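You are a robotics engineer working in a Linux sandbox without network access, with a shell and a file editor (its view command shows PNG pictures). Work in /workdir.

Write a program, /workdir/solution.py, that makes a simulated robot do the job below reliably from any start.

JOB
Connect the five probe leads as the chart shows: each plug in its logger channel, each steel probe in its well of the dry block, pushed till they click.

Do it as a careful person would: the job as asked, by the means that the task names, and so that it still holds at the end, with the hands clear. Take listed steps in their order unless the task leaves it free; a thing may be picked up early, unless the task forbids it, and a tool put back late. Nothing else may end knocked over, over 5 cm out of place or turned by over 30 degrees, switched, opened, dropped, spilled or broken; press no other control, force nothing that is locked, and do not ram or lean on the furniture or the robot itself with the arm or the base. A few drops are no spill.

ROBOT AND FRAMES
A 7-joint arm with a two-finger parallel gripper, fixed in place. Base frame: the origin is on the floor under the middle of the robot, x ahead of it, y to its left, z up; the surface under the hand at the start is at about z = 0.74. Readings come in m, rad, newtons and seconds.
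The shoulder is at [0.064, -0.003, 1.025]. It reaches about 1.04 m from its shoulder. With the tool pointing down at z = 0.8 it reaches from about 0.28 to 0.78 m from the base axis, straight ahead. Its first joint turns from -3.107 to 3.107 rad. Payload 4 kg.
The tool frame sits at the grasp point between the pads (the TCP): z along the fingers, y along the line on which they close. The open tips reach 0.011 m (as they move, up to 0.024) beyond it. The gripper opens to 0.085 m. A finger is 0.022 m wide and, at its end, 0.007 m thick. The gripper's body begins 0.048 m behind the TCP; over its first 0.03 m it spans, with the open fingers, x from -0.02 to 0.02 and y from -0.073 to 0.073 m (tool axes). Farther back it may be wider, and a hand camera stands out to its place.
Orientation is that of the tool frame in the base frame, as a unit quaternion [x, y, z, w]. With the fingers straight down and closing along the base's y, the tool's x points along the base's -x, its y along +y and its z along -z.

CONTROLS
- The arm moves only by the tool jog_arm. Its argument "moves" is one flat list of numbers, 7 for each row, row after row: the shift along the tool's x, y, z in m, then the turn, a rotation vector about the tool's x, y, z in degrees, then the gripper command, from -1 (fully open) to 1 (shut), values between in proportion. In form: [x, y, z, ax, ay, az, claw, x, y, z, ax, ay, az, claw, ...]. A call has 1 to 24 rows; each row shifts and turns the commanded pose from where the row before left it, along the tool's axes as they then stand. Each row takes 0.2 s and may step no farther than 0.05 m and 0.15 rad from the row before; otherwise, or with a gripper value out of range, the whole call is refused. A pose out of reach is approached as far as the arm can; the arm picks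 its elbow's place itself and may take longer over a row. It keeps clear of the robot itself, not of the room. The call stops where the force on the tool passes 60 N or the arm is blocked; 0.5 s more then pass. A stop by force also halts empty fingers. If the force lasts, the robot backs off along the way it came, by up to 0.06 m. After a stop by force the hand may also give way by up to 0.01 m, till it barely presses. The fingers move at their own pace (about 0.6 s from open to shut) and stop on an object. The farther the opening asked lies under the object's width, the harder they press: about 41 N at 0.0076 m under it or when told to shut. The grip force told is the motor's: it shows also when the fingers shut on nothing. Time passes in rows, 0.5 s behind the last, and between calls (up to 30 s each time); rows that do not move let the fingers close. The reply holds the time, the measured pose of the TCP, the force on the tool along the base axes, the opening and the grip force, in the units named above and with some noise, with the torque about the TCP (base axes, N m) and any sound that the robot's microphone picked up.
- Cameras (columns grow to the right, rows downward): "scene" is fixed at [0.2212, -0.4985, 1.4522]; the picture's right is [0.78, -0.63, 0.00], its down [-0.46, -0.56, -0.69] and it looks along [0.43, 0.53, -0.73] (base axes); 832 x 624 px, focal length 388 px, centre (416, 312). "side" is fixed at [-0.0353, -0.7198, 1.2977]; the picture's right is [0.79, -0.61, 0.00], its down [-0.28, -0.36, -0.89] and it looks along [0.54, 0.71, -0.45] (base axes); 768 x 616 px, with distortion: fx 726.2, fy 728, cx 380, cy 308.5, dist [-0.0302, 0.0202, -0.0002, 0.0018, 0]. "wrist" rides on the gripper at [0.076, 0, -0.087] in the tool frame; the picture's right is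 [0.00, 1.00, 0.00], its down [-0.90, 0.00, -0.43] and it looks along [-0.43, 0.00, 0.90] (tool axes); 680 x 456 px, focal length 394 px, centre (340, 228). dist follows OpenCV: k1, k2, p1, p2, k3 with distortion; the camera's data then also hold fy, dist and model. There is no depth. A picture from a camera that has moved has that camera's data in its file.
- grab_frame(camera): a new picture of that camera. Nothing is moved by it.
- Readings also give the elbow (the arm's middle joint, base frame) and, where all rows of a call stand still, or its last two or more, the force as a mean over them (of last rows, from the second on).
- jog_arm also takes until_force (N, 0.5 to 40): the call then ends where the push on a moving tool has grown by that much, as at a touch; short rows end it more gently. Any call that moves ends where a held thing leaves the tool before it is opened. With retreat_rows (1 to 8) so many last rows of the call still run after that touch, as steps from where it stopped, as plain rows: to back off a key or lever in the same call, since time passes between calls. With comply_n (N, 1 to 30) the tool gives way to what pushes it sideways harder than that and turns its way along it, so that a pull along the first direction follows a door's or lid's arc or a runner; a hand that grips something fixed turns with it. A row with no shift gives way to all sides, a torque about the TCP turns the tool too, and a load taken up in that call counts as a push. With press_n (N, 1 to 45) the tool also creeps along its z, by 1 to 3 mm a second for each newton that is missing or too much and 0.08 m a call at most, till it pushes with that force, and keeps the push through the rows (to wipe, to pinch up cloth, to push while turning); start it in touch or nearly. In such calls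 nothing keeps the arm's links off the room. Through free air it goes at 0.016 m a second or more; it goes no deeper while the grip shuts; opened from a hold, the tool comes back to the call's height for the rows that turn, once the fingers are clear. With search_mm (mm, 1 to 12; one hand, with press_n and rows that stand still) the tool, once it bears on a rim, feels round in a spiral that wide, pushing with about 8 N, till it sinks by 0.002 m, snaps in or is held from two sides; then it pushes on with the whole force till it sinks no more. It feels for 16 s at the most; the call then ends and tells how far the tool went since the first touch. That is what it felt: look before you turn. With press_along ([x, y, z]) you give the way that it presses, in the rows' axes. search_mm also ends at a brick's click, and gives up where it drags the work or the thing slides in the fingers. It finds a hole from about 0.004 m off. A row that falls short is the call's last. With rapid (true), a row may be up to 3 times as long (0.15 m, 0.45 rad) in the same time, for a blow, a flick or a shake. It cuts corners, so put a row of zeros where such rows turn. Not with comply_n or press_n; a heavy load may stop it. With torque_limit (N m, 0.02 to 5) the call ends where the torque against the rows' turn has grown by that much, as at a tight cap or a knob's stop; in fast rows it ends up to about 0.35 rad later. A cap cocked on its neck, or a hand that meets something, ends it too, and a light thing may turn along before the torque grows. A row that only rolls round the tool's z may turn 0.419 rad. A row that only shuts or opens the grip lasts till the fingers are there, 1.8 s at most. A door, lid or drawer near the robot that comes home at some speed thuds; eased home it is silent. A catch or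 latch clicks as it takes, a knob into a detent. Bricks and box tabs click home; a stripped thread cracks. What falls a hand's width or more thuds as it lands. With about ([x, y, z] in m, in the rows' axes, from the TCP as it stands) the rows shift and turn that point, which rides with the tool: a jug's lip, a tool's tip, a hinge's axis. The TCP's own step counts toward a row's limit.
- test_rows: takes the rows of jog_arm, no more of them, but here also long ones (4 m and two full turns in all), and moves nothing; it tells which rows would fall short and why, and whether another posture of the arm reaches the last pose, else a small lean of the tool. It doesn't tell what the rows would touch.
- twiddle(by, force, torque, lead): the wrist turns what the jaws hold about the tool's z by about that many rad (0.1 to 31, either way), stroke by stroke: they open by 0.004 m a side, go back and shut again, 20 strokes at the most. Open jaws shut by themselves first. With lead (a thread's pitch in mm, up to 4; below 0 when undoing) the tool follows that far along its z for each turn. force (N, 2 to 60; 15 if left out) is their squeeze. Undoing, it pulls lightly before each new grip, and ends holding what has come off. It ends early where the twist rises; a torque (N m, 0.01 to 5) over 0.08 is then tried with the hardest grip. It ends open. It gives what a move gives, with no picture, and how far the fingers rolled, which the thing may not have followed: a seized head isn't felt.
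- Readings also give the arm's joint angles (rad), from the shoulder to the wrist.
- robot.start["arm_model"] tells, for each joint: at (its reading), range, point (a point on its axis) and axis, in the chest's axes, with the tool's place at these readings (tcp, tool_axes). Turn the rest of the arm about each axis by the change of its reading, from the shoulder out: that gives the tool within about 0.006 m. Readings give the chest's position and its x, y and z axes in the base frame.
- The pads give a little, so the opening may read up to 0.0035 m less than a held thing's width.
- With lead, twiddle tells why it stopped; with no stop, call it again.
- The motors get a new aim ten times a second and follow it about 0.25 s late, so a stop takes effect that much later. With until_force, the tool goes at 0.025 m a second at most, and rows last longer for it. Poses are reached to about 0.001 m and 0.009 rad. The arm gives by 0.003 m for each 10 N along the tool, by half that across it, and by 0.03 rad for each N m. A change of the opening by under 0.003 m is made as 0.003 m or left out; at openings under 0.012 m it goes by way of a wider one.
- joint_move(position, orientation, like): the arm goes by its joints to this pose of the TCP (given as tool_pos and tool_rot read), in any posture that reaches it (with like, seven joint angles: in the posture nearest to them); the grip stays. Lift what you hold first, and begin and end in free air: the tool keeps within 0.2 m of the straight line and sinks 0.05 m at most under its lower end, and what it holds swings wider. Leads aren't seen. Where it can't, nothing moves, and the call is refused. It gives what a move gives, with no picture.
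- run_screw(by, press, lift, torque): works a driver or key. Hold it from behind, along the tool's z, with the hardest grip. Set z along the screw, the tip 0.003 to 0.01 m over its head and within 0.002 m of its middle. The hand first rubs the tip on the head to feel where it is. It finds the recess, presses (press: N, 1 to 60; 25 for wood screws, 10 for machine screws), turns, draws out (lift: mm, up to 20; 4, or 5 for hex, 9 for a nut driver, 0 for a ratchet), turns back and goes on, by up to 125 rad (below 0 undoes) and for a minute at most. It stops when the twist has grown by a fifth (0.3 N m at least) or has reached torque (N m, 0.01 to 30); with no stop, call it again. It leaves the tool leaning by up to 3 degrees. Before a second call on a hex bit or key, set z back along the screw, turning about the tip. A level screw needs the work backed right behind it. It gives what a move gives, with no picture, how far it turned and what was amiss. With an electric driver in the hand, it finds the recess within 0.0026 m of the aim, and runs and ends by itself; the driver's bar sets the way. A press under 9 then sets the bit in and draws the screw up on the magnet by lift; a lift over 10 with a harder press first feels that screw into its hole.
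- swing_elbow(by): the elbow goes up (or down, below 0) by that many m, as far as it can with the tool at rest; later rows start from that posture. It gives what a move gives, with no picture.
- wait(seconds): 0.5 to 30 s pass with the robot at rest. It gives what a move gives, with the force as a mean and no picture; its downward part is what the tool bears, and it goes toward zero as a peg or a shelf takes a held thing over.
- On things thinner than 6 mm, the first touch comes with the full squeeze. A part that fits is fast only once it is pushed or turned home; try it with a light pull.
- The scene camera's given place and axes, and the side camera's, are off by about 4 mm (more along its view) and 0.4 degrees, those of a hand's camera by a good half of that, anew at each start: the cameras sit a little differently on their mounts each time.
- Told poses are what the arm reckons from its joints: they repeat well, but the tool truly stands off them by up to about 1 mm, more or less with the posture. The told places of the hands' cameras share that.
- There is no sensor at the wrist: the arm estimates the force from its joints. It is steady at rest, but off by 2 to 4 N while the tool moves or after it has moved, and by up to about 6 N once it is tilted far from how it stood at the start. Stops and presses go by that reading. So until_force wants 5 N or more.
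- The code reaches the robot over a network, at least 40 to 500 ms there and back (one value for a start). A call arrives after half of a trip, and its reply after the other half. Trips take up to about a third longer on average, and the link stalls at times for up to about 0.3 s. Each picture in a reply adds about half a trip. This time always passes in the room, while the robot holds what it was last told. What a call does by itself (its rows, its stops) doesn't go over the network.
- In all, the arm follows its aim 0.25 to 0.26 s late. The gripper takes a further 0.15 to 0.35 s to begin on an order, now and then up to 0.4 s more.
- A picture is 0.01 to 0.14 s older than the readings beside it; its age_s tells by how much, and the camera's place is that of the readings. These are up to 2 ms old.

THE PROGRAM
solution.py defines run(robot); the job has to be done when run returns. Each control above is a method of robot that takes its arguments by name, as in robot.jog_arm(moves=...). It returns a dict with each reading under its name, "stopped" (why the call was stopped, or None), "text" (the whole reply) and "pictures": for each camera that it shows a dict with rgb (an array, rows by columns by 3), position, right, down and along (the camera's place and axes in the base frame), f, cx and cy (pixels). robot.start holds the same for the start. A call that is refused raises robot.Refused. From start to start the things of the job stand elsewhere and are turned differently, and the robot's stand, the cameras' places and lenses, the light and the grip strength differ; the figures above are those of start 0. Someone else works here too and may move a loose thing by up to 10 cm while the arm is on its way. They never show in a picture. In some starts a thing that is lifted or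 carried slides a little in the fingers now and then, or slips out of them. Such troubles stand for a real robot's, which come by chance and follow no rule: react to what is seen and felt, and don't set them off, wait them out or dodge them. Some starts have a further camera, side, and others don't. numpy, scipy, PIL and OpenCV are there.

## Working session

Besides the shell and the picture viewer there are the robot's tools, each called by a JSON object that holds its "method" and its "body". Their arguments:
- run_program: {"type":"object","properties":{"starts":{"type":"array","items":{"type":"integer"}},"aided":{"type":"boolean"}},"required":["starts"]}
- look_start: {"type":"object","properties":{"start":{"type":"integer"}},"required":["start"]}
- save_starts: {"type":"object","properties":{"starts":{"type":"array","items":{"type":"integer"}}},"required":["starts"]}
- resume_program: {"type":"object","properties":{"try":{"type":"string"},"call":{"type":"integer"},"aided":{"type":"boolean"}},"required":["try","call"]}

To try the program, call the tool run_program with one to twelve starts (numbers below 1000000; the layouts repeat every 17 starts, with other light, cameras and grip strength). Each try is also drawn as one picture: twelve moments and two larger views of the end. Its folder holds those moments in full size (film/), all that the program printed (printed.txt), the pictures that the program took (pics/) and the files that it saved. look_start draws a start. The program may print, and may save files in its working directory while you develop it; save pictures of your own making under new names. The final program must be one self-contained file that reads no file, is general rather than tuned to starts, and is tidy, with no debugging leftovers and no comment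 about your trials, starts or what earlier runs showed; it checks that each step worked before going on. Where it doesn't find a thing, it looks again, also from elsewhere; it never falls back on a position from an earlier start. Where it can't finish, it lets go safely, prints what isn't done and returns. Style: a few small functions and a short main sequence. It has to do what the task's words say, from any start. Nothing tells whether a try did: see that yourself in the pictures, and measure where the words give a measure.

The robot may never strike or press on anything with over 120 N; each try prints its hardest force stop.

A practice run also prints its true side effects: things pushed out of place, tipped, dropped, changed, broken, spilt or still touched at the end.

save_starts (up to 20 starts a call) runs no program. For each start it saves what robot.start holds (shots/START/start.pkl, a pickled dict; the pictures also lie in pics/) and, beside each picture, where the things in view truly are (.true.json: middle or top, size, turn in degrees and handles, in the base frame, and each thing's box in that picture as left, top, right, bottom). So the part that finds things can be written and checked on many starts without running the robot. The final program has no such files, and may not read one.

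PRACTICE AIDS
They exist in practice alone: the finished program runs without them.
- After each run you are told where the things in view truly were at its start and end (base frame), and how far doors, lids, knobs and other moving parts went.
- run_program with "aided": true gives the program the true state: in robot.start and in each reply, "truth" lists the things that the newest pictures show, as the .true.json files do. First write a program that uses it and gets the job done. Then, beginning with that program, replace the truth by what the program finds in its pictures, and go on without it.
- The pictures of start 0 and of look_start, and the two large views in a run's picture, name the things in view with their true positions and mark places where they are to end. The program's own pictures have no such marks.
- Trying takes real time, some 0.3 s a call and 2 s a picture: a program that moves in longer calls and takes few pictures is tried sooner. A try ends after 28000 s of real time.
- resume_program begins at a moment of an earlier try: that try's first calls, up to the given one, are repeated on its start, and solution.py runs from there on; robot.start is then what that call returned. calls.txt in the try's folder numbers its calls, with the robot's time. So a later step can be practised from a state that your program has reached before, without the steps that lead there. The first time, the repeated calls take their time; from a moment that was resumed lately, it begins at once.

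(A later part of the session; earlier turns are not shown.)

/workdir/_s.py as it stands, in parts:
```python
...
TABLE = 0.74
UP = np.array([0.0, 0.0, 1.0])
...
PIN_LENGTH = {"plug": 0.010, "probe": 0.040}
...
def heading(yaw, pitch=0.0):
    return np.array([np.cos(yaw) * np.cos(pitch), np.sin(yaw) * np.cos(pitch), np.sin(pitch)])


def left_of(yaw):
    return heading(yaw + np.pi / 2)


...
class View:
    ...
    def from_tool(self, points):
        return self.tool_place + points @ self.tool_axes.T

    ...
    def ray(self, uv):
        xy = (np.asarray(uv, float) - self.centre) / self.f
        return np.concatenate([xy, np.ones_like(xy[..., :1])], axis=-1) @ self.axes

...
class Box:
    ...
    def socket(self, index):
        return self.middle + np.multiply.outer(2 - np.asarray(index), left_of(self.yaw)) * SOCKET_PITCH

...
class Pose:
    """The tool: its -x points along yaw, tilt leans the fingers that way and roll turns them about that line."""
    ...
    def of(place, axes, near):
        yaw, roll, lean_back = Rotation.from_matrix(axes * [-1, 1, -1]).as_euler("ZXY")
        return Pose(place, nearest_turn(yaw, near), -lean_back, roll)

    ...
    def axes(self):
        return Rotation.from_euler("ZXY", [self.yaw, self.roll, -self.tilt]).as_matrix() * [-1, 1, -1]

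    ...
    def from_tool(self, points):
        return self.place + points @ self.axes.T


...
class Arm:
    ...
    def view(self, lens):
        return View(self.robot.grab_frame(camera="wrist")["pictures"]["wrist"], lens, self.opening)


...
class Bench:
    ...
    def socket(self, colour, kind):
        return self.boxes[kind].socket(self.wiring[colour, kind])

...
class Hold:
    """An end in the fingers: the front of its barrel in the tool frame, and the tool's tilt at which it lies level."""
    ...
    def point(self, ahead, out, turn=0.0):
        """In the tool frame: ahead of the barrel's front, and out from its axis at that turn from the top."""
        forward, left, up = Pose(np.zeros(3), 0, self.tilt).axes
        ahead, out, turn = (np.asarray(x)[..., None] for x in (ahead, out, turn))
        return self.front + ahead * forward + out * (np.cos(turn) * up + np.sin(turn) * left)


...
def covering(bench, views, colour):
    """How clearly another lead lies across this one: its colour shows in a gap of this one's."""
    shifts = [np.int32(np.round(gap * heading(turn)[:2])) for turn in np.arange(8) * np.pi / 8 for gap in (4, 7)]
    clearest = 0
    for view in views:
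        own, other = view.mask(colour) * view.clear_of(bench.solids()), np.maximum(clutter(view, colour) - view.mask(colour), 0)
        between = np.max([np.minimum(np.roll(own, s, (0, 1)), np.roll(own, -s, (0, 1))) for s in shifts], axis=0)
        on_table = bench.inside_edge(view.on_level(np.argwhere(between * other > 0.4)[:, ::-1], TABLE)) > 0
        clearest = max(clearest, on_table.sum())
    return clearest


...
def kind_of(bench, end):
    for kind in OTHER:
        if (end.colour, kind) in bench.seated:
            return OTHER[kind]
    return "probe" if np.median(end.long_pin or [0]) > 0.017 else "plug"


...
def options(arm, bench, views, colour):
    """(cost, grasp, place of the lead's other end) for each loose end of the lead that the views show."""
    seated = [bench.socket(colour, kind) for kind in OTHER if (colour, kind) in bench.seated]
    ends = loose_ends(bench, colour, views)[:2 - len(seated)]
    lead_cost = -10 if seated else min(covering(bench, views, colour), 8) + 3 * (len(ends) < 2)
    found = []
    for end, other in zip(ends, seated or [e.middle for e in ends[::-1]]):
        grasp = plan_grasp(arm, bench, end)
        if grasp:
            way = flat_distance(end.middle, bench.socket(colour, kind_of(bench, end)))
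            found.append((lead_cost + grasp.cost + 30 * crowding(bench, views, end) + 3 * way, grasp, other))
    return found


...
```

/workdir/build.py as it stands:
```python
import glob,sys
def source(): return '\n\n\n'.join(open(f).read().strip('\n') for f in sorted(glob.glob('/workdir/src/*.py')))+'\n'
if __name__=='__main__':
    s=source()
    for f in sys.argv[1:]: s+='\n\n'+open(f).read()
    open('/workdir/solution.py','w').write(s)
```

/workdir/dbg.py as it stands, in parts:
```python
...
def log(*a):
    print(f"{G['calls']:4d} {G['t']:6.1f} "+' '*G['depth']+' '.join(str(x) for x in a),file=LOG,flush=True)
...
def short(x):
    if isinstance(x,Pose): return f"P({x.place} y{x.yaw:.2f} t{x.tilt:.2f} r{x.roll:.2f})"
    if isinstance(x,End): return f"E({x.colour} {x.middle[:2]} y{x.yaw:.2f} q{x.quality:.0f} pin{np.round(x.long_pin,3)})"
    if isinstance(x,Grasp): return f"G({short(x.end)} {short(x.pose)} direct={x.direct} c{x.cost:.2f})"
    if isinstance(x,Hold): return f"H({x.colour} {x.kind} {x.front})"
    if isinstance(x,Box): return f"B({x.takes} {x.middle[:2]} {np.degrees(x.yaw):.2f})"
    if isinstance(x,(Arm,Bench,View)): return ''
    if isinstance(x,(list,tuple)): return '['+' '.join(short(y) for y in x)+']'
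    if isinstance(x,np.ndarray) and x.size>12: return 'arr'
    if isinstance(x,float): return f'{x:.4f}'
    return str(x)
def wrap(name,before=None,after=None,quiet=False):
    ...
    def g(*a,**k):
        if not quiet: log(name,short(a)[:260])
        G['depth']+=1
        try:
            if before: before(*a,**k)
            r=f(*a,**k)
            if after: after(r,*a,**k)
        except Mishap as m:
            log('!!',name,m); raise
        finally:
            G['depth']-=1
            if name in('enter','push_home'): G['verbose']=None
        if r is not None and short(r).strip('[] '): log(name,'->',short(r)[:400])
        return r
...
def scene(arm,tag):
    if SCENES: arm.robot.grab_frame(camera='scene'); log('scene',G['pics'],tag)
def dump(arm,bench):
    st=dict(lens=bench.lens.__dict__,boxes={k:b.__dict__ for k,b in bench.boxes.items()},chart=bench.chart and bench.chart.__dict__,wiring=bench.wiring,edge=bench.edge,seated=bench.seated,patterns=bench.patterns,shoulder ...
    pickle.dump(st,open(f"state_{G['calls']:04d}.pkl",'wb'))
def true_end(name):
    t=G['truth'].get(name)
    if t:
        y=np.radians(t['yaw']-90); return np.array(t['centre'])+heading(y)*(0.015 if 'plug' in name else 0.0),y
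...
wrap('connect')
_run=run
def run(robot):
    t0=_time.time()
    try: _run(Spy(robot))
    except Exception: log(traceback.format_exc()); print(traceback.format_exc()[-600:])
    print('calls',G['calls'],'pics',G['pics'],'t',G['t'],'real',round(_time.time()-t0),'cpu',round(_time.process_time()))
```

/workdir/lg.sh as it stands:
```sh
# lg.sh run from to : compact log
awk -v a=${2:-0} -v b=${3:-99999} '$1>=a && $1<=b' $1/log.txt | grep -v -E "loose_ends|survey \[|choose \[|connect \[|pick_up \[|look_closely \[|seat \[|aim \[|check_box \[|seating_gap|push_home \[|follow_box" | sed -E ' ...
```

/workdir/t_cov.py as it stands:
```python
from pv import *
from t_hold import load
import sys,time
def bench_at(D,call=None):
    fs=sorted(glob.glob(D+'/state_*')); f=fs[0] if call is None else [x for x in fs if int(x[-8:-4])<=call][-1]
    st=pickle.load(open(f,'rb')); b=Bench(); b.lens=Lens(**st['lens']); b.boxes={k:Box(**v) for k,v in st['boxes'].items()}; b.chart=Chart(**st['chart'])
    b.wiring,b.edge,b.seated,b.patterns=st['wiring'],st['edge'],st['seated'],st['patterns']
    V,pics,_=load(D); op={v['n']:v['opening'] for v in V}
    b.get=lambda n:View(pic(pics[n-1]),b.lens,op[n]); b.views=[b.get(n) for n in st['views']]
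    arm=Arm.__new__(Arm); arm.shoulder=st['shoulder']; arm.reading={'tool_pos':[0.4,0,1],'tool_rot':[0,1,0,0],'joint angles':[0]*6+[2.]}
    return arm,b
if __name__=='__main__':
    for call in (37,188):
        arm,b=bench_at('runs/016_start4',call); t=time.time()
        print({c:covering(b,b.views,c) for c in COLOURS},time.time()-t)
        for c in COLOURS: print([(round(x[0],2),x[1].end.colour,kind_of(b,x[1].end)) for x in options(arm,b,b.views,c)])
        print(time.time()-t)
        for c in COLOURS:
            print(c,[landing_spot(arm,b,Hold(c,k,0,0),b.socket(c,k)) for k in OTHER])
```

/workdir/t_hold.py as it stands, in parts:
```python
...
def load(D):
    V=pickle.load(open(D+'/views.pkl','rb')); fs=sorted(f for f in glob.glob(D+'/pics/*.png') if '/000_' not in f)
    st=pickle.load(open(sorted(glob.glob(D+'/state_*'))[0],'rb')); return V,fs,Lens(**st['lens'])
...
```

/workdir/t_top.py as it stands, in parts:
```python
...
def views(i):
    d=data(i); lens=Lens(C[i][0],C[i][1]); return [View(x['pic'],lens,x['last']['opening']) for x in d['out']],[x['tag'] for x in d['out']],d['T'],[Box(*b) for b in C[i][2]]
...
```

```bash
cd /workdir && python3 - <<'E'
import re
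p='src/h_grasp.py'; s=open(p).read()
s=s.replace("for gap in (4, 7)]\n    clearest = 0","for gap in (4, 7, 10)]\n    count = 0")
s=s.replace("between * other > 0.4)[:, ::-1], TABLE)) > 0\n        clearest = max(clearest, on_table.sum())\n    return clearest","between * other > 0.25)[:, ::-1], TABLE)) > 0\n        count += on_table.sum()\n    return count")
open(p,'w').write(s)
p='src/k_main.py'; s=open(p).read()
s=s.replace("min(covering(bench, views, colour), 8)","min(covering(bench, views, colour) / 3, 8)")
open(p,'w').write(s)
s=open('dbg.py').read()
a=s.index("def true_end(name):"); b=s.index("_run=run")
s=s[:a]+'''def true_hold(P,colour):
    c=[(np.linalg.norm(np.array(t['centre'])-P.from_tool(np.array([-0.01,0,0.02]))),k,t) for k,t in G['truth'].items() if k in(colour+' plug',colour+' probe')]
    if not c or min(c,key=lambda x:x[0])[0]>0.04: return None
    _,k,t=min(c,key=lambda x:x[0]); pitch=np.radians(t.get('tilt',90)-90)
    front=np.array(t['centre'])+heading(P.yaw,pitch)*(0.015 if 'plug' in k else 0)
    dy=np.radians(t['yaw']-90)-P.yaw
    return Hold(*k.split(),(front-P.place)@P.axes,P.tilt-pitch),np.degrees((dy+np.pi/2)%np.pi-np.pi/2)
def cmp_hold(P,hold):
    t=true_hold(P,hold.colour)
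    if t:
        T,dy=t; L=PIN_LENGTH[hold.kind]
        log('TRUE',T.kind,'WRONG KIND' if T.kind!=hold.kind else '','tip true-est',(Pose(np.zeros(3),0,hold.tilt).axes@(T.point(L,0)-hold.point(L,0))*1000).round(1),'pitch true %.1f est %.1f dyaw %.1f'%(np.degrees(P.tilt-T.tilt),np.degrees(P.tilt-hold.tilt),dy))
def set_verbose(arm,home,*a): G['verbose']=home
def after_pick(r,arm,bench,*a):
    G['bench']=bench
    if r[0].direct: cmp_hold(arm.pose,r[1])
def after_measure(r,view,hold): cmp_hold(Pose.of(view.tool_place,view.tool_axes,0),r)
def true_box(kind):
    for k,t in G['truth'].items():
        if k==('logger' if kind=='plug' else 'dry block'): return t
def after_line(home,arm,bench,hold,socket):
    box=bench.boxes[hold.kind]; A=np.array([heading(box.yaw),left_of(box.yaw),UP])
    log('aim-model',(A@(socket-bench.socket(hold.colour,hold.kind))*1000).round(1),'hole-aim',G.get('hole') if G.get('hole') is None else (A@(G['hole']-socket)*1000).round(1))
_find_hole=find_hole
def find_hole(view,place,yaw,reach):
    px=_find_hole(view,place,yaw,reach); w=heading(yaw)
    G['hole']=None if px is None else view.place+view.ray(px)*((place-view.place)@w)/(view.ray(px)@w)
    return px
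def after_check(r,arm,bench,takes):
    b=bench.boxes[takes]; o=G.setdefault('box0',{}).get(takes)
    if o: log('box moved',takes,((b.middle-o.middle)*1000).round(1)[:2],np.degrees(b.yaw-o.yaw).round(2))
    G['box0'][takes]=b
def after_boxes(r,arm,bench):
    G['box0']=dict(bench.boxes); log(short(list(bench.boxes.values())),bench.lens)
def after_choose(r,arm,bench,*a):
    dump(arm,bench)
SCENES=True
for n in('find_box','study_chart','survey','look_closely','carry_hanging','carry_tethered','set_down','aim'): wrap(n)
for n in('follow_box','read_chart','find_front_edge','loose_ends','landing_spot','find_socket_row'): wrap(n,quiet=True)
wrap('options',quiet=True,after=lambda r,a,b,v,c:log('OPT',c,[(round(float(x[0]),1),kind_of(b,x[1].end),x[1].direct) for x in r]) )
wrap('find_boxes',after=after_boxes)
wrap('check_box',after=after_check)
wrap('seating_gap',after=lambda r,b,v,c,k:(G.setdefault('gaps',[]).append(f"{c[0]}{k[1]}:{r and round(r*1000,1)}"),log('gap',c,k,r)))
wrap('choose',after=after_choose)
wrap('pick_up',after=after_pick)
wrap('measure_hold',quiet=True,after=after_measure); wrap('line_up',quiet=True,after=after_line)
wrap('seat',before=lambda arm,*a:scene(arm,'seat'))
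wrap('enter',before=set_verbose); wrap('push_home',before=set_verbose)
wrap('connect')
'''+s[b:]
s=s.replace("print('calls',G['calls']","print(*G.get('gaps',[])); print('calls',G['calls']")
s=s.replace('''return f"H({x.colour} {x.kind} {x.front})"''','''return f"H({x.colour} {x.kind} {x.front} t{x.tilt:.3f})"''')
s=s.replace("if r is not None and short(r).strip('[] '): log","if name!='options' and r is not None and short(r).strip('[] '): log")
open('dbg.py','w').write(s)
E
python3 build.py dbg.py && python3 -c "import ast;ast.parse(open('solution.py').read())" && python3 t_cov.py | head -3; python3 -c "
import pickle;V=pickle.load(open('runs/016_start4/views.pkl','rb'));print(V[-1]['truth'].keys()); print(V[-1]['truth'].get('dry block'))"; python3 -m pyflakes _s.py 2>&1 | head
```

```text
{'red': np.int64(3), 'yellow': np.int64(1), 'green': np.int64(0), 'blue': np.int64(4), 'white': np.int64(18)} 0.5582005977630615
[(np.float64(2.67), 'red', 'probe'), (np.float64(1.86), 'red', 'plug')]
[(np.float64(1.3), 'yellow', 'probe'), (np.float64(1.72), 'yellow', 'plug')]
dict_keys(['red lead', 'red plug', 'red probe', 'yellow lead', 'yellow plug', 'yellow probe', 'green lead', 'green plug', 'green probe', 'blue lead', 'blue plug', 'blue probe', 'white lead', 'white plug', 'white probe', 'probe logger', 'dry block'])
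{'name': 'dry block', 'centre': [0.497, -0.179, 0.791], 'size': [0.2, 0.1, 0.102], 'yaw': -100.0, 'tilt': 0, 'foot_top_z': [0.74, 0.842]}
python3.13: No module named pyflakes
```

{"method": "run_program", "body": {"starts": [0,1,2,3,4,5,7,8,10,13], "aided": true}}

```text
start 0: the program ran to its end; ended at 880 s after 531 calls; force stops 0; side effects: none; picture: runs/017_start0/film.png
truly, at the start (base frame, m): red lead middle [0.407, 0.29, 0.761]; red plug middle [0.341, 0.211, 0.747], turned -68.0 degrees; red probe middle [0.342, 0.169, 0.747], turned -68.0 degrees; yellow lead middle [0.568, -0.25, 0.743]; yellow plug middle [0.442, -0.216, 0.747], turned -96.0 degrees; yellow probe middle [0.422, -0.254, 0.747], turned -96.0 degrees; green lead middle [0.565, 0.433, 0.743]; green plug middle [0.448, 0.491, 0.747], turned -107.0 degrees; green probe middle [0.422, 0.457, 0.747], turned -107.0 degrees; blue lead middle [0.64, -0.376, 0.743]; blue plug middle [0.511, -0.353, 0.747], turned -91.0 degrees; blue probe middle [0.495, -0.393, 0.747], turned -91.0 degrees; white lead middle [0.452, 0.444, 0.748]; white plug middle [0.343, 0.381, 0.747], turned -58.0 degrees; white probe middle [0.351, 0.339, 0.747], turned -58.0 degrees; probe logger middle [0.453, 0.155, 0.783], turned -89.0 degrees
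truly, at the end (base frame, m): red lead middle [0.339, 0.067, 0.78]; red plug middle [0.387, 0.193, 0.782], turned 92.0 degrees; red probe middle [0.443, -0.078, 0.782], turned -89.0 degrees; yellow lead middle [0.302, 0.061, 0.755]; yellow plug middle [0.388, 0.153, 0.782], turned 92.0 degrees; yellow probe middle [0.44, 0.002, 0.782], turned 91.0 degrees; green lead middle [0.565, 0.433, 0.743]; green plug middle [0.448, 0.49, 0.748], turned -107.0 degrees; green probe middle [0.422, 0.457, 0.748], turned -108.0 degrees; blue lead middle [0.312, -0.016, 0.753]; blue plug middle [0.389, 0.073, 0.781], turned -89.0 degrees; blue probe middle [0.442, -0.038, 0.782], turned 91.0 degrees; white lead middle [0.402, -0.168, 0.78]; white plug middle [0.349, -0.242, 0.751], turned -100.0 degrees; white probe middle [0.444, -0.118, 0.782], turned -89.0 degrees; dry block middle [0.493, -0.077, 0.791], turned -89.0 degrees
Trying again: an end of the white lead is not where it was seen.
Trying again: no click was heard.
Trying again: an end of the white lead is not where it was seen.
Trying again: an end of the white lead is not where it was seen.
Trying again: no click was heard.
Not connected: green plug, green probe, white plug.
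br:0.3 bl:0.1 yr:1.2 yl:None rl:-0.6 rr:-0.0 wr:1.7
calls 531 pics 130 t 879.9 real 1768 cpu 51

start 1: the program ran to its end; ended at 626 s after 344 calls; force stops 0; side effects: none; picture: runs/017_start1/film.png
truly, at the start (base frame, m): red lead middle [0.26, 0.52, 0.743]; red plug middle [0.246, 0.406, 0.747], turned -20.0 degrees; red probe middle [0.278, 0.377, 0.747], turned -20.0 degrees; yellow lead middle [0.629, 0.172, 0.743]; yellow plug middle [0.496, 0.177, 0.747], turned -77.0 degrees; yellow probe middle [0.49, 0.135, 0.747], turned -77.0 degrees; green lead middle [0.223, 0.712, 0.744]; green plug middle [0.099, 0.672, 0.747], turned -65.0 degrees; green probe middle [0.104, 0.628, 0.747], turned -62.0 degrees; blue lead middle [0.795, 0.081, 0.743]; blue plug middle [0.671, 0.039, 0.747], turned -63.0 degrees; blue probe middle [0.675, -0.003, 0.747], turned -63.0 degrees; white lead middle [0.25, 0.665, 0.744]; white plug middle [0.15, 0.586, 0.747], turned -39.0 degrees; white probe middle [0.168, 0.542, 0.747], turned -42.0 degrees; probe logger middle [0.376, 0.446, 0.783], turned -40.0 degrees
truly, at the end (base frame, m): red lead middle [0.26, 0.52, 0.743]; red plug middle [0.246, 0.406, 0.747], turned -20.0 degrees; red probe middle [0.278, 0.377, 0.747], turned -20.0 degrees; yellow lead middle [0.315, 0.281, 0.758]; yellow plug middle [0.304, 0.422, 0.782], turned -40.0 degrees; yellow probe middle [0.459, 0.313, 0.782], turned 134.0 degrees; green lead middle [0.19, 0.403, 0.761]; green plug middle [0.334, 0.396, 0.782], turned 140.0 degrees; green probe middle [0.035, 0.557, 0.748], turned 38.0 degrees; blue lead middle [0.382, 0.233, 0.755]; blue plug middle [0.364, 0.369, 0.782], turned -40.0 degrees; blue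 probe middle [0.487, 0.284, 0.782], turned 134.0 degrees; white lead middle [0.123, 0.685, 0.743]; white plug middle [0.068, 0.562, 0.747], turned -10.0 degrees; white probe middle [0.173, 0.536, 0.748], turned 9.0 degrees; dry block middle [0.551, 0.291, 0.791], turned -46.0 degrees
Trying again: the fingers met something above the green lead.
Trying again: the fingers met something above the green lead.
Trying again: an end of the green lead is not where it was seen.
Trying again: an end of the green lead is not where it was seen.
Trying again: the fingers met something above the green lead.
Not connected: red plug, red probe, green probe, white plug, white probe.
br:-0.3 bl:0.1 yr:-0.6 yl:None gl:-0.6
calls 344 pics 94 t 625.5 real 972 cpu 33

start 2: the program ran to its end; ended at 831 s after 511 calls; force stops 0; side effects: none; picture: runs/017_start2/film.png
truly, at the start (base frame, m): red lead middle [0.597, 0.175, 0.743]; red plug middle [0.477, 0.226, 0.747], turned -104.0 degrees; red probe middle [0.452, 0.19, 0.747], turned -104.0 degrees; yellow lead middle [0.505, -0.372, 0.743]; yellow plug middle [0.381, -0.338, 0.747], turned -102.0 degrees; yellow probe middle [0.358, -0.374, 0.747], turned -102.0 degrees; green lead middle [0.47, 0.41, 0.743]; green plug middle [0.348, 0.362, 0.747], turned -60.0 degrees; green probe middle [0.355, 0.32, 0.747], turned -60.0 degrees; blue lead middle [0.692, -0.48, 0.743]; blue plug middle [0.57, -0.431, 0.747], turned -103.0 degrees; blue probe middle [0.547, -0.467, 0.747], turned -103.0 degrees; white lead middle [0.478, 0.251, 0.743]; white plug middle [0.364, 0.239, 0.747], turned -100.0 degrees; white probe middle [0.341, 0.203, 0.747], turned -100.0 degrees; probe logger middle [0.515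, 0.039, 0.783], turned -102.0 degrees
truly, at the end (base frame, m): red lead middle [0.369, -0.011, 0.767]; red plug middle [0.468, 0.131, 0.782], turned -103.0 degrees; red probe middle [0.436, -0.186, 0.782], turned 85.0 degrees; yellow lead middle [0.351, 0.007, 0.755]; yellow plug middle [0.459, 0.092, 0.781], turned -102.0 degrees; yellow probe middle [0.443, -0.106, 0.782], turned 85.0 degrees; green lead middle [0.382, -0.098, 0.765]; green plug middle [0.451, 0.053, 0.782], turned 78.0 degrees; green probe middle [0.43, -0.266, 0.782], turned -95.0 degrees; blue lead middle [0.33, -0.054, 0.761]; blue plug middle [0.443, 0.014, 0.782], turned 78.0 degrees; blue probe middle [0.439, -0.146, 0.782], turned 85.0 degrees; white lead middle [0.344, -0.085, 0.758]; white plug middle [0.433, -0.025, 0.781], turned 79.0 degrees; white probe middle [0.433, -0.226, 0.782], turned -95.0 degrees; dry block middle [0.486, -0.19, 0.791], turned -95.0 degrees
Trying again: no click was heard.
All five leads are connected.
gl:None gr:-0.7 yr:-0.5 yl:None wl:1.8 wr:0.7 rr:-0.3 rl:-0.4 bl:None br:None
calls 511 pics 113 t 830.9 real 1793 cpu 30

start 3: the program ran to its end; ended at 1158 s after 687 calls; force stops 0; side effects: none; picture: runs/017_start3/film.png
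truly, at the start (base frame, m): red lead middle [0.326, 0.441, 0.744]; red plug middle [0.29, 0.352, 0.747], turned -57.0 degrees; red probe middle [0.299, 0.311, 0.747], turned -57.0 degrees; yellow lead middle [0.849, 0.26, 0.743]; yellow plug middle [0.73, 0.206, 0.747], turned -57.0 degrees; yellow probe middle [0.739, 0.164, 0.747], turned -57.0 degrees; green lead middle [0.267, 0.526, 0.743]; green plug middle [0.16, 0.451, 0.747], turned -46.0 degrees; green probe middle [0.177, 0.411, 0.747], turned -46.0 degrees; blue lead middle [0.904, 0.157, 0.743]; blue plug middle [0.777, 0.126, 0.747], turned -67.0 degrees; blue probe middle [0.778, 0.083, 0.747], turned -67.0 degrees; white lead middle [0.215, 0.701, 0.743]; white plug middle [0.165, 0.581, 0.747], turned -14.0 degrees; white probe middle [0.2, 0.556, 0.747], turned -14.0 degrees; probe logger middle [0.44, 0.438, 0.783], turned -47.0 degrees
truly, at the end (base frame, m): red lead middle [0.379, 0.296, 0.76]; red plug middle [0.338, 0.451, 0.782], turned -46.0 degrees; red probe middle [0.508, 0.199, 0.782], turned 121.0 degrees; yellow lead middle [0.325, 0.29, 0.755]; yellow plug middle [0.365, 0.422, 0.782], turned 132.0 degrees; yellow probe middle [0.466, 0.267, 0.782], turned -59.0 degrees; green lead middle [0.386, 0.211, 0.758]; green plug middle [0.392, 0.393, 0.782], turned 133.0 degrees; green probe middle [0.548, 0.129, 0.782], turned 121.0 degrees; blue lead middle [0.354, 0.251, 0.76]; blue plug middle [0.419, 0.364, 0.782], turned 133.0 degrees; blue probe middle [0.487, 0.233, 0.782], turned 121.0 degrees; white lead middle [0.123, 0.564, 0.747]; white plug middle [0.09, 0.581, 0.749], turned 87.0 degrees; white probe middle [0.282, 0.575, 0.748], turned 82.0 degrees; dry block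 middle [0.551, 0.224, 0.791], turned -59.0 degrees
Trying again: something is in the way in front of the socket.
Trying again: something is in the way in front of the socket.
Trying again: the pin did not find its socket.
Trying again: something is in the way in front of the socket.
Trying again: the pin did not find its socket.
Not connected: white plug, white probe.
rr:-0.3 rl:-0.5 gr:0.3 gl:-0.0 yl:-0.4 yr:-0.5 bl:0.7 br:0.3
calls 687 pics 159 t 1158.0 real 2596 cpu 47

start 4: the program ran to its end; ended at 1045 s after 565 calls; force stops 0; side effects: none; picture: runs/017_start4/film.png
truly, at the start (base frame, m): red lead middle [0.494, 0.196, 0.743]; red plug middle [0.363, 0.193, 0.747], turned -80.0 degrees; red probe middle [0.355, 0.151, 0.747], turned -80.0 degrees; yellow lead middle [0.502, -0.364, 0.743]; yellow plug middle [0.371, -0.357, 0.747], turned -84.0 degrees; yellow probe middle [0.36, -0.399, 0.747], turned -84.0 degrees; green lead middle [0.602, 0.412, 0.743]; green plug middle [0.471, 0.405, 0.747], turned -78.0 degrees; green probe middle [0.464, 0.363, 0.747], turned -78.0 degrees; blue lead middle [0.656, -0.466, 0.743]; blue plug middle [0.528, -0.44, 0.747], turned -93.0 degrees; blue probe middle [0.511, -0.48, 0.747], turned -93.0 degrees; white lead middle [0.456, 0.345, 0.743]; white plug middle [0.33, 0.31, 0.747], turned -66.0 degrees; white probe middle [0.333, 0.268, 0.747], turned -66.0 degrees; probe logger middle [0.511, 0.057, 0.783], turned -83.0 degrees
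truly, at the end (base frame, m): red lead middle [0.352, -0.015, 0.76]; red plug middle [0.437, 0.128, 0.782], turned 99.0 degrees; red probe middle [0.443, -0.169, 0.782], turned 79.0 degrees; yellow lead middle [0.341, -0.01, 0.756]; yellow plug middle [0.442, 0.089, 0.782], turned -83.0 degrees; yellow probe middle [0.458, -0.09, 0.782], turned 79.0 degrees; green lead middle [0.335, -0.09, 0.771]; green plug middle [0.446, 0.049, 0.782], turned 98.0 degrees; green probe middle [0.428, -0.247, 0.782], turned 79.0 degrees; blue lead middle [0.334, -0.059, 0.757]; blue plug middle [0.451, 0.009, 0.782], turned 98.0 degrees; blue probe middle [0.45, -0.129, 0.782], turned 79.0 degrees; white lead middle [0.329, -0.081, 0.761]; white plug middle [0.456, -0.03, 0.782], turned -82.0 degrees; white probe middle [0.434, -0.208, 0.782], turned -101.0 degrees; dry block middle [0.492, -0.178, 0.791], turned -101.0 degrees
Trying again: the pin did not find its socket.
Trying again: the socket for the green probe does not show where it was.
All five leads are connected.
yr:-1.0 yl:-0.2 rl:-0.1 rr:-0.8 br:-1.0 bl:-0.5 wr:1.5 wl:0.2 gl:-0.3 gr:-1.2
calls 565 pics 132 t 1045.1 real 2198 cpu 33

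start 5: the program ran to its end; ended at 788 s after 430 calls; force stops 0; side effects: none; picture: runs/017_start5/film.png
truly, at the start (base frame, m): red lead middle [0.457, 0.202, 0.743]; red plug middle [0.346, 0.162, 0.747], turned -83.0 degrees; red probe middle [0.335, 0.121, 0.747], turned -83.0 degrees; yellow lead middle [0.459, -0.244, 0.744]; yellow plug middle [0.351, -0.165, 0.747], turned -107.0 degrees; yellow probe middle [0.325, -0.198, 0.747], turned -107.0 degrees; green lead middle [0.451, 0.41, 0.743]; green plug middle [0.326, 0.373, 0.747], turned -64.0 degrees; green probe middle [0.329, 0.33, 0.747], turned -64.0 degrees; blue lead middle [0.452, -0.309, 0.743]; blue plug middle [0.324, -0.334, 0.747], turned -70.0 degrees; blue probe middle [0.323, -0.377, 0.747], turned -70.0 degrees; white lead middle [0.672, 0.304, 0.743]; white plug middle [0.557, 0.366, 0.747], turned -109.0 degrees; white probe middle [0.53, 0.333, 0.747], turned -109.0 degrees; dry block middle [0.525, -0.13, 0.791], turned -90.0 degrees
truly, at the end (base frame, m): red lead middle [0.405, 0.026, 0.754]; red plug middle [0.465, 0.179, 0.782], turned 87.0 degrees; red probe middle [0.474, -0.13, 0.782], turned 90.0 degrees; yellow lead middle [0.365, 0.041, 0.764]; yellow plug middle [0.463, 0.139, 0.782], turned -94.0 degrees; yellow probe middle [0.474, -0.05, 0.782], turned 90.0 degrees; green lead middle [0.375, -0.056, 0.766]; green plug middle [0.46, 0.098, 0.782], turned 88.0 degrees; green probe middle [0.475, -0.21, 0.782], turned 90.0 degrees; blue lead middle [0.354, -0.023, 0.758]; blue plug middle [0.458, 0.059, 0.782], turned -93.0 degrees; blue probe middle [0.474, -0.09, 0.782], turned 90.0 degrees; white lead middle [0.352, -0.068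, 0.764]; white plug middle [0.455, 0.018, 0.782], turned 88.0 degrees; white probe middle [0.475, -0.17, 0.782], turned 90.0 degrees; probe logger middle [0.526, 0.094, 0.783], turned -94.0 degrees
All five leads are connected.
rr:-0.3 rl:-0.2 gl:None gr:-0.8 wl:1.0 wr:None br:None bl:None yr:-0.4 yl:None
calls 430 pics 102 t 788.0 real 1546 cpu 25

start 7: the program ran to its end; ended at 3 s after 3 calls; force stops 0; side effects: none; picture: runs/017_start7/film.png
truly, at the start (base frame, m): red lead middle [0.29, 0.645, 0.743]; red plug middle [0.184, 0.579, 0.747], turned -56.0 degrees; red probe middle [0.194, 0.537, 0.747], turned -56.0 degrees; yellow lead middle [0.555, 0.178, 0.743]; yellow plug middle [0.424, 0.153, 0.747], turned -59.0 degrees; yellow probe middle [0.432, 0.111, 0.747], turned -59.0 degrees; green lead middle [0.129, 0.653, 0.743]; green plug middle [0.002, 0.621, 0.747], turned -67.0 degrees; green probe middle [0.003, 0.578, 0.747], turned -67.0 degrees; blue lead middle [0.691, 0.145, 0.743]; blue plug middle [0.596, 0.055, 0.747], turned -38.0 degrees; blue probe middle [0.618, 0.018, 0.747], turned -38.0 degrees; white lead middle [0.173, 0.606, 0.744]; white plug middle [0.09, 0.525, 0.747], turned -62.0 degrees; white probe middle [0.095, 0.483, 0.747], turned -62.0 degrees; probe logger middle [0.288, 0.43, 0.783], turned -19.0 degrees
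truly, at the end (base frame, m): red lead middle [0.29, 0.645, 0.743]; red plug middle [0.184, 0.579, 0.747], turned -56.0 degrees; red probe middle [0.194, 0.537, 0.747], turned -56.0 degrees; yellow lead middle [0.555, 0.178, 0.743]; yellow plug middle [0.424, 0.153, 0.747], turned -59.0 degrees; yellow probe middle [0.432, 0.111, 0.747], turned -59.0 degrees; green lead middle [0.129, 0.653, 0.743]; green plug middle [0.002, 0.621, 0.747], turned -67.0 degrees; green probe middle [0.003, 0.578, 0.747], turned -67.0 degrees; blue lead middle [0.691, 0.145, 0.743]; blue plug middle [0.596, 0.055, 0.747], turned -38.0 degrees; blue probe middle [0.618, 0.018, 0.747], turned -38.0 degrees; white lead middle [0.173, 0.606, 0.744]; white plug middle [0.09, 0.525, 0.747], turned -62.0 degrees; white probe middle [0.095, 0.483, 0.747], turned -62.0 degrees; probe logger middle [0.288, 0.43, 0.783], turned -19.0 degrees
Stopped: it found no way there; nothing moved.
Not connected: red plug, red probe, yellow plug, yellow probe, green plug, green probe, blue plug, blue probe, white plug, white probe.

calls 2 pics 0 t 2.6 real 2 cpu 1

start 8: the program ran to its end; ended at 818 s after 519 calls; force stops 0; side effects: none; picture: runs/017_start8/film.png
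truly, at the start (base frame, m): red lead middle [0.318, 0.444, 0.744]; red plug middle [0.223, 0.366, 0.747], turned -56.0 degrees; red probe middle [0.233, 0.324, 0.747], turned -56.0 degrees; yellow lead middle [0.779, 0.129, 0.743]; yellow plug middle [0.669, 0.059, 0.747], turned -49.0 degrees; yellow probe middle [0.684, 0.019, 0.747], turned -49.0 degrees; green lead middle [0.289, 0.706, 0.743]; green plug middle [0.175, 0.643, 0.747], turned -52.0 degrees; green probe middle [0.188, 0.602, 0.747], turned -52.0 degrees; blue lead middle [0.737, 0.017, 0.743]; blue plug middle [0.655, -0.087, 0.747], turned -7.0 degrees; blue probe middle [0.693, -0.108, 0.747], turned -7.0 degrees; white lead middle [0.325, 0.524, 0.743]; white plug middle [0.196, 0.5, 0.747], turned -70.0 degrees; white probe middle [0.196, 0.457, 0.747], turned -70.0 degrees; dry block middle [0.57, 0.164, 0.791], turned -67.0 degrees
truly, at the end (base frame, m): red lead middle [0.351, 0.183, 0.754]; red plug middle [0.304, 0.322, 0.782], turned 152.0 degrees; red probe middle [0.524, 0.145, 0.782], turned 112.0 degrees; yellow lead middle [0.326, 0.18, 0.776]; yellow plug middle [0.339, 0.304, 0.782], turned -29.0 degrees; yellow probe middle [0.493, 0.219, 0.782], turned 112.0 degrees; green lead middle [0.392, 0.13, 0.761]; green plug middle [0.374, 0.284, 0.782], turned 152.0 degrees; green probe middle [0.554, 0.071, 0.782], turned -68.0 degrees; blue lead middle [0.373, 0.14, 0.772]; blue plug middle [0.408, 0.264, 0.782], turned -30.0 degrees; blue probe middle [0.508, 0.182, 0.782], turned 112.0 degrees; white lead middle [0.398, 0.119, 0.756]; white plug middle [0.444, 0.245, 0.782], turned 152.0 degrees; white probe middle [0.539, 0.108, 0.782], turned -68.0 degrees; probe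 logger middle [0.406, 0.341, 0.783], turned -29.0 degrees
Trying again: an end of the white lead is not where it was seen.
Trying again: an end of the white lead is not where it was seen.
Trying again: the socket for the yellow plug does not show where it was.
All five leads are connected.
rl:0.1 rr:-0.8 wl:-0.8 wr:None gl:-0.4 gr:-1.3 br:-0.2 bl:-0.1 yr:0.5 yl:-0.4
calls 519 pics 130 t 817.7 real 1746 cpu 33

start 10: the program ran to its end; ended at 935 s after 447 calls; force stops 0; side effects: none; picture: runs/017_start10/film.png
truly, at the start (base frame, m): red lead middle [0.506, 0.207, 0.743]; red plug middle [0.38, 0.175, 0.747], turned -67.0 degrees; red probe middle [0.381, 0.132, 0.747], turned -67.0 degrees; yellow lead middle [0.478, -0.385, 0.743]; yellow plug middle [0.368, -0.315, 0.747], turned -114.0 degrees; yellow probe middle [0.338, -0.345, 0.747], turned -114.0 degrees; green lead middle [0.469, 0.423, 0.743]; green plug middle [0.34, 0.405, 0.747], turned -73.0 degrees; green probe middle [0.337, 0.362, 0.747], turned -73.0 degrees; blue lead middle [0.628, -0.457, 0.743]; blue plug middle [0.507, -0.408, 0.748], turned -103.0 degrees; blue probe middle [0.483, -0.443, 0.747], turned -103.0 degrees; white lead middle [0.628, 0.33, 0.743]; white plug middle [0.498, 0.322, 0.747], turned -78.0 degrees; white probe middle [0.492, 0.28, 0.747], turned -78.0 degrees; probe logger middle [0.496, 0.056, 0.783], turned -92.0 degrees
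truly, at the end (base frame, m): red lead middle [0.361, -0.009, 0.761]; red plug middle [0.434, 0.138, 0.782], turned 90.0 degrees; red probe middle [0.445, -0.175, 0.782], turned -106.0 degrees; yellow lead middle [0.342, 0.002, 0.764]; yellow plug middle [0.433, 0.099, 0.782], turned -93.0 degrees; yellow probe middle [0.466, -0.098, 0.782], turned 74.0 degrees; green lead middle [0.369, -0.089, 0.767]; green plug middle [0.43, 0.058, 0.782], turned 90.0 degrees; green probe middle [0.423, -0.252, 0.782], turned -106.0 degrees; blue lead middle [0.33, -0.039, 0.76]; blue plug middle [0.428, 0.019, 0.782], turned 88.0 degrees; blue probe middle [0.455, -0.136, 0.782], turned -106.0 degrees; white lead middle [0.327, -0.102, 0.755]; white plug middle [0.427, -0.021, 0.782], turned 89.0 degrees; white probe middle [0.434, -0.213, 0.782], turned 74.0 degrees; probe logger middle [0.496, 0.056, 0.783], turned -93.0 degrees
Trying again: an end of the white lead is not where it was seen.
All five leads are connected.
gl:0.4 gr:-0.8 wl:None wr:None rl:0.4 rr:-0.6 bl:0.4 br:0.4 yr:-0.7 yl:-0.1
calls 447 pics 108 t 935.0 real 1726 cpu 26

start 13: the program ran to its end; ended at 194 s after 97 calls; force stops 0; side effects: none; picture: runs/017_start13/film.png
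truly, at the start (base frame, m): red lead middle [0.473, 0.13, 0.743]; red plug middle [0.349, 0.092, 0.747], turned -65.0 degrees; red probe middle [0.352, 0.049, 0.747], turned -65.0 degrees; yellow lead middle [0.457, -0.282, 0.812]; yellow plug middle [0.379, -0.28, 0.747], turned -79.0 degrees; yellow probe middle [0.372, -0.322, 0.747], turned -79.0 degrees; green lead middle [0.487, 0.33, 0.743]; green plug middle [0.359, 0.355, 0.747], turned -92.0 degrees; green probe middle [0.342, 0.316, 0.747], turned -92.0 degrees; blue lead middle [0.48, -0.4, 0.743]; blue plug middle [0.351, -0.38, 0.747], turned -90.0 degrees; blue probe middle [0.336, -0.42, 0.747], turned -90.0 degrees; white lead middle [0.472, 0.197, 0.743]; white plug middle [0.366, 0.218, 0.747], turned -125.0 degrees; white probe middle [0.331, 0.194, 0.747], turned -125.0 degrees; dry block middle [0.513, -0.229, 0.791], turned -81.0 degrees
truly, at the end (base frame, m): red lead middle [0.473, 0.13, 0.743]; red plug middle [0.349, 0.092, 0.747], turned -65.0 degrees; red probe middle [0.352, 0.049, 0.747], turned -65.0 degrees; yellow lead middle [0.457, -0.282, 0.812]; yellow plug middle [0.379, -0.28, 0.747], turned -79.0 degrees; yellow probe middle [0.372, -0.322, 0.748], turned -79.0 degrees; green lead middle [0.487, 0.33, 0.743]; green plug middle [0.359, 0.355, 0.747], turned -92.0 degrees; green probe middle [0.342, 0.316, 0.747], turned -92.0 degrees; blue lead middle [0.313, -0.353, 0.745]; blue plug middle [0.46, -0.42, 0.748], turned 71.0 degrees; blue probe middle [0.348, -0.185, 0.747], turned -176.0 degrees; white lead middle [0.472, 0.197, 0.743]; white plug middle [0.366, 0.218, 0.747], turned -125.0 degrees; white probe middle [0.331, 0.194, 0.747], turned -125.0 degrees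; dry block middle [0.513, -0.229, 0.791], turned -81.0 degrees
Trying again: no click was heard.
Stopped: the box for the probes was lost from sight.
Not connected: red plug, red probe, yellow plug, yellow probe, green plug, green probe, blue plug, blue probe, white plug, white probe.

calls 97 pics 30 t 194.0 real 308 cpu 12
```

```bash
cd /workdir; grep -n -E '!!' runs/017_start{0,1,2,3,4,8,10,13}/log.txt | grep -v -E "!! (connect|pick_up |seat )" | sed -E 's/ +/ /g; s/runs.017_//; s/.log.txt//' | cut -c1-150; grep -h -E '!! (pick_up|seat) ' runs/017_start{0,1,2,3,4,8,10,13}/log.txt | wc -l
```

```text
start0:388: 312 494.4 !! look_closely an end of the white lead is not where it was seen
start0:442: 359 579.2 !! push_home no click was heard
start0:474: 387 640.4 !! look_closely an end of the white lead is not where it was seen
start0:587: 468 770.5 !! look_closely an end of the white lead is not where it was seen
start0:643: 518 848.2 !! push_home no click was heard
start1:338: 290 532.5 !! look_closely an end of the green lead is not where it was seen
start1:367: 312 568.1 !! look_closely an end of the green lead is not where it was seen
start2:294: 246 389.8 !! push_home no click was heard
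start4:612: 510 943.7 !! aim the socket for the green probe does not show where it was
start8:183: 156 244.8 !! look_closely an end of the white lead is not where it was seen
start8:214: 178 276.4 !! look_closely an end of the white lead is not where it was seen
start8:542: 464 736.4 !! aim the socket for the yellow plug does not show where it was
start10:186: 159 334.3 !! look_closely an end of the white lead is not where it was seen
start13:76: 75 147.3 !! push_home no click was heard
start13:94: 96 191.0 !! check_box the box for the probes was lost from sight
23
```

View /workdir/runs/017_start0/film.png

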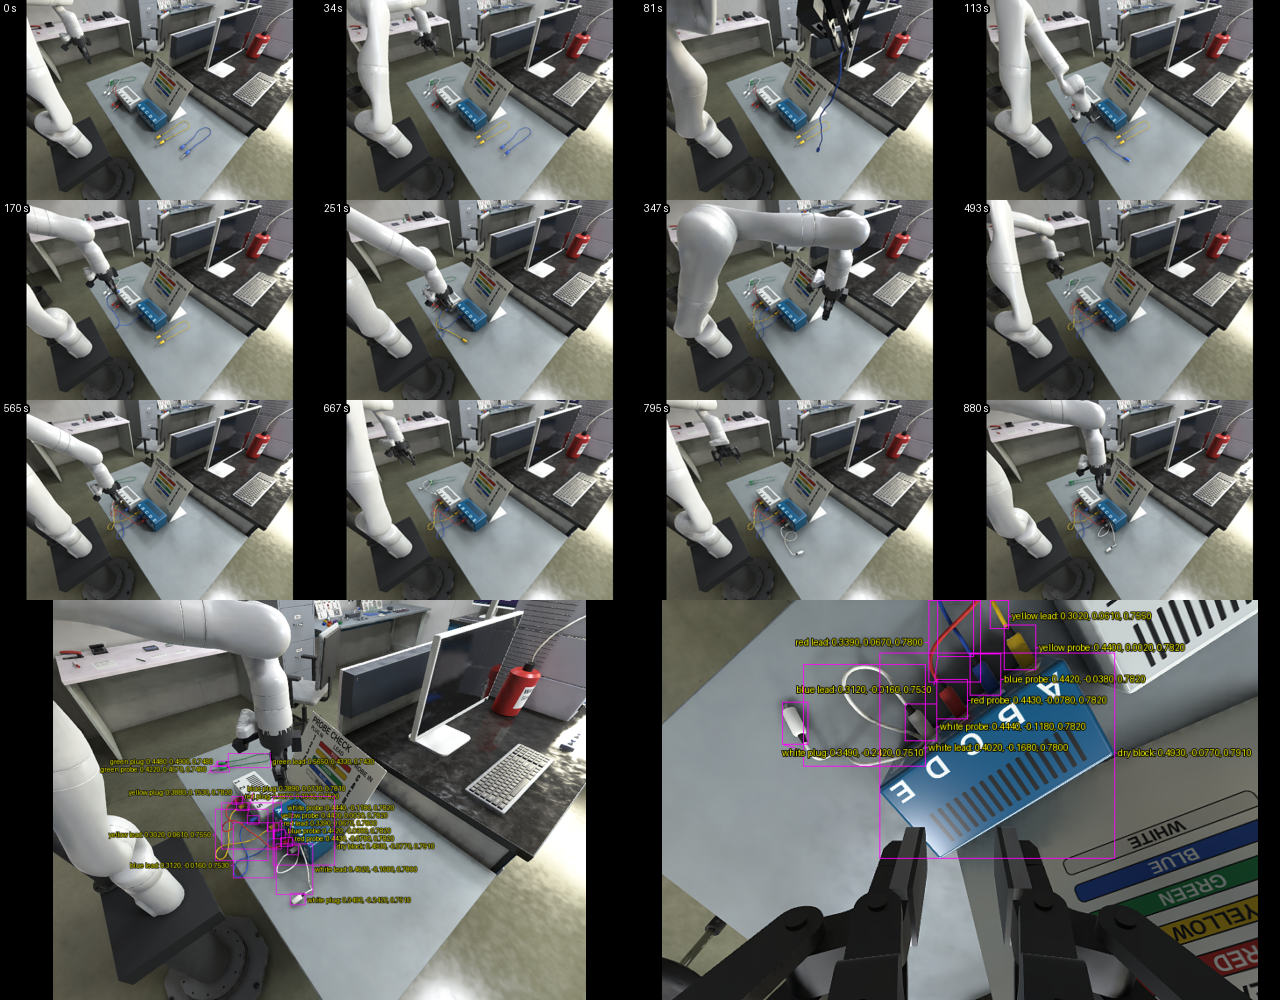

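```bash
cd /workdir && W=230 sh lg.sh runs/017_start0 295 362
```

```text
 296 467.3 view 69 P([ 0.4422 -0.0764 0.99 ] y-6.09 t-0.00 r-0.00) q3,7 1.11 -2.342
 296 467.3 box moved probe [0.1 0.2] 0.13
 296 467.3 gap red probe -1.285587851707272e-05
 300 473.9 view 70 P([ 0.5086 -0.3332 1.0491] y-6.50 t0.00 r0.00) q3,7 1.033 -2.337
 302 475.9 view 71 P([ 0.33 -0.3028 1.05 ] y-6.70 t-0.00 r0.00) q3,7 1.267 -2.271
 304 478.9 view 72 P([0.3407 0.0072 1.0492] y-5.82 t0.00 r-0.00) q3,7 0.983 -2.864
 306 482.0 view 73 P([0.3274 0.3247 1.0499] y-4.98 t-0.00 r0.01) q3,7 0.756 -2.485
 308 484.0 view 74 P([0.5023 0.3598 1.0502] y-5.18 t0.00 r-0.00) q3,7 0.733 -2.461
 308 484.0 OPT green [(16.0, 'probe', np.True_)]
 308 484.0 OPT white [(9.0, 'plug', np.True_), (9.4, 'probe', np.True_)]
 308 484.0 choose -> [G(E(white [0.3409 0.3788] y3.73 q2399 pin[0.004 0.004 0.017]) P([0.3473 0.3831 0.7663] y-2.55 t0.14 r0.00) direct=True c0.00) [0.3623 0.345 0.747 ]]
 312 494.4 view 75 P([0.3475 0.383 0.8762] y-2.56 t0.14 r-0.00) q3,7 0.122 -0.218
 312 494.4 !! look_closely an end of the white lead is not where it was seen
 312 494.4 !! pick_up an end of the white lead is not where it was seen
 312 494.4 !! connect an end of the white lead is not where it was seen
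 316 502.2 view 76 P([0.4055 0.1162 0.9897] y-0.07 t-0.01 r-0.01) q3,7 -0.108 2.717
 316 502.2 box moved plug [ 0.2 -0.2] 0.03
 319 505.9 view 77 P([ 0.4435 -0.0782 0.9895] y-0.59 t-0.00 r0.01) q3,7 0.105 2.791
 319 505.9 box moved probe [1.5 0.7] 0.12
 323 512.6 view 78 P([ 0.5196 -0.3174 1.0495] y-1.02 t0.00 r-0.00) q3,7 0.304 2.836
 325 514.6 view 79 P([ 0.3442 -0.2902 1.0513] y-1.22 t-0.00 r0.00) q3,7 0.349 2.81
 327 517.6 view 80 P([0.3384 0.0293 1.0495] y-0.34 t-0.00 r-0.00) q3,7 -0.112 2.705
 329 520.7 view 81 P([0.3136 0.3358 1.0513] y0.51 t0.00 r0.00) q3,7 -0.469 2.587
 331 522.7 view 82 P([0.4903 0.3739 1.0496] y0.30 t0.00 r-0.00) q3,7 -0.37 2.594
 331 522.7 OPT green [(15.5, 'probe', np.True_)]
 331 522.7 OPT white [(4.4, 'plug', np.True_), (4.7, 'probe', np.True_)]
 331 522.7 choose -> [G(E(white [0.3435 0.3811] y3.78 q669 pin[0.002]) P([0.3497 0.3857 0.7663] y-2.51 t0.14 r0.00) direct=True c0.00) [0.3654 0.3474 0.747 ]]
 335 533.9 view 83 P([0.3495 0.3871 0.8766] y-2.51 t0.14 r-0.00) q3,7 0.209 -0.131
 335 533.9 look_closely -> G(E(white [0.3448 0.378 ] y3.74 q1452 pin[0.002 0.003 0.003]) P([0.3512 0.3824 0.7663] y-2.54 t0.14 r0.00) direct=True c0.00)
 340 542.9 view 84 P([0.351 0.3824 0.7863] y-2.54 t0.14 r0.01) q3,7 0.202 -0.12
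 340 542.9 TRUE plug tip true-est [-0.8 0.1 0.1] pitch true 0.0 est 0.0 dyaw -0.4
 340 542.9 pick_up -> [G(E(white [0.3448 0.378 ] y3.74 q1452 pin[0.002 0.003 0.003]) P([0.3514 0.383 0.7664] y-2.54 t0.14 r0.01) direct=True c0.00) H(white plug [-0.0204 0. 0.0224] t0.138)]
 340 542.9 landing_spot -> [0.3743 0.3384 0.74 ]
 340 542.9 carry_hanging [ H(white plug [-0.0204 0. 0.0224] t0.138) [0.3654 0.3474 0.747 ] [0.3743 0.3384 0.74 ]]
 346 565.3 scene 85 seat
 347 565.3 view 86 P([0.343 0.0548 0.9148] y0.03 t0.14 r0.01) q3,7 0.286 2.981
 349 566.5 view 87 P([0.3271 0.0646 0.9148] y0.03 t0.14 r0.01) q3,7 0.258 2.897
 349 566.5 aim -> [0.4046 0.0354 0.782 ]
 352 571.8 view 88 P([0.3567 0.0351 0.8009] y0.03 t0.14 r-0.01) q3,7 -0.033 2.826
 352 571.8 TRUE plug tip true-est [-0.1 -0.5 0.1] pitch true 0.0 est 0.1 dyaw -0.8
 352 571.8 measure_hold -> H(white plug [-0.0196 0. 0.0222] t0.134)
 352 571.8 aim-model [-1. -0.3 0. ] hole-aim None
 352 571.8 line_up -> P([0.3822 0.0347 0.8013] y0.03 t0.13 r0.00)
 352 571.8 enter [ P([0.3822 0.0347 0.8013] y0.03 t0.13 r0.00) 0.0100]
 353 572.8 . [-15. -0.3 0.3] F [-1.4 -1.5 1.5] M [ 0.27 -0.01 0.19] op 0.0143 {} []
 354 574.6 . [-4.5 0.2 0.2] F [-0.2 -1.1 0.1] M [ 0.12 -0.1 0.23] op 0.0143 {'until_force': 6} []
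 354 574.6 enter -> True
 355 575.4 . [-1.3 0.6 0.3] F [-0.2 -1.8 1. ] M [ 0.22 -0.05 0.2 ] op 0.0143 {} []
 356 576.4 . [1.6 0. 0.2] F [-0.1 -0.5 1.6] M [0.03 0.01 0.18] op 0.0143 {} []
 357 577.4 . [ 5.2 0.3 -0.1] F [-0.5 0.3 0.5] M [-0.05 -0.05 0.15] op 0.0143 {} []
 358 578.4 . [ 8. 0.3 -0. ] F [-1.1 -0.5 0.4] M [ 0.09 -0.11 0.14] op 0.0143 {} []
 359 579.2 . [7.9 0.3 0.1] F [-1.1 -0.5 0.5] M [ 0.08 -0.12 0.13] op 0.0143 {} []
 359 579.2 !! push_home no click was heard
 360 581.4 !! seat no click was heard
 360 581.4 set_down [ G(E(white [0.3448 0.378 ] y3.74 q1452 pin[0.002 0.003 0.003]) P([0.3514 0.383 0.7664] y-2.54 t0.14 r0.01) direct=True c0.00) [0.3743 0.3384 0.74 ]]
 360 581.4 carry_tethered [ [0.3743 0.3384 0.74 ] P([0.3509 0.4578 0.9084] y-4.52 t0.14 r0.01)]
```

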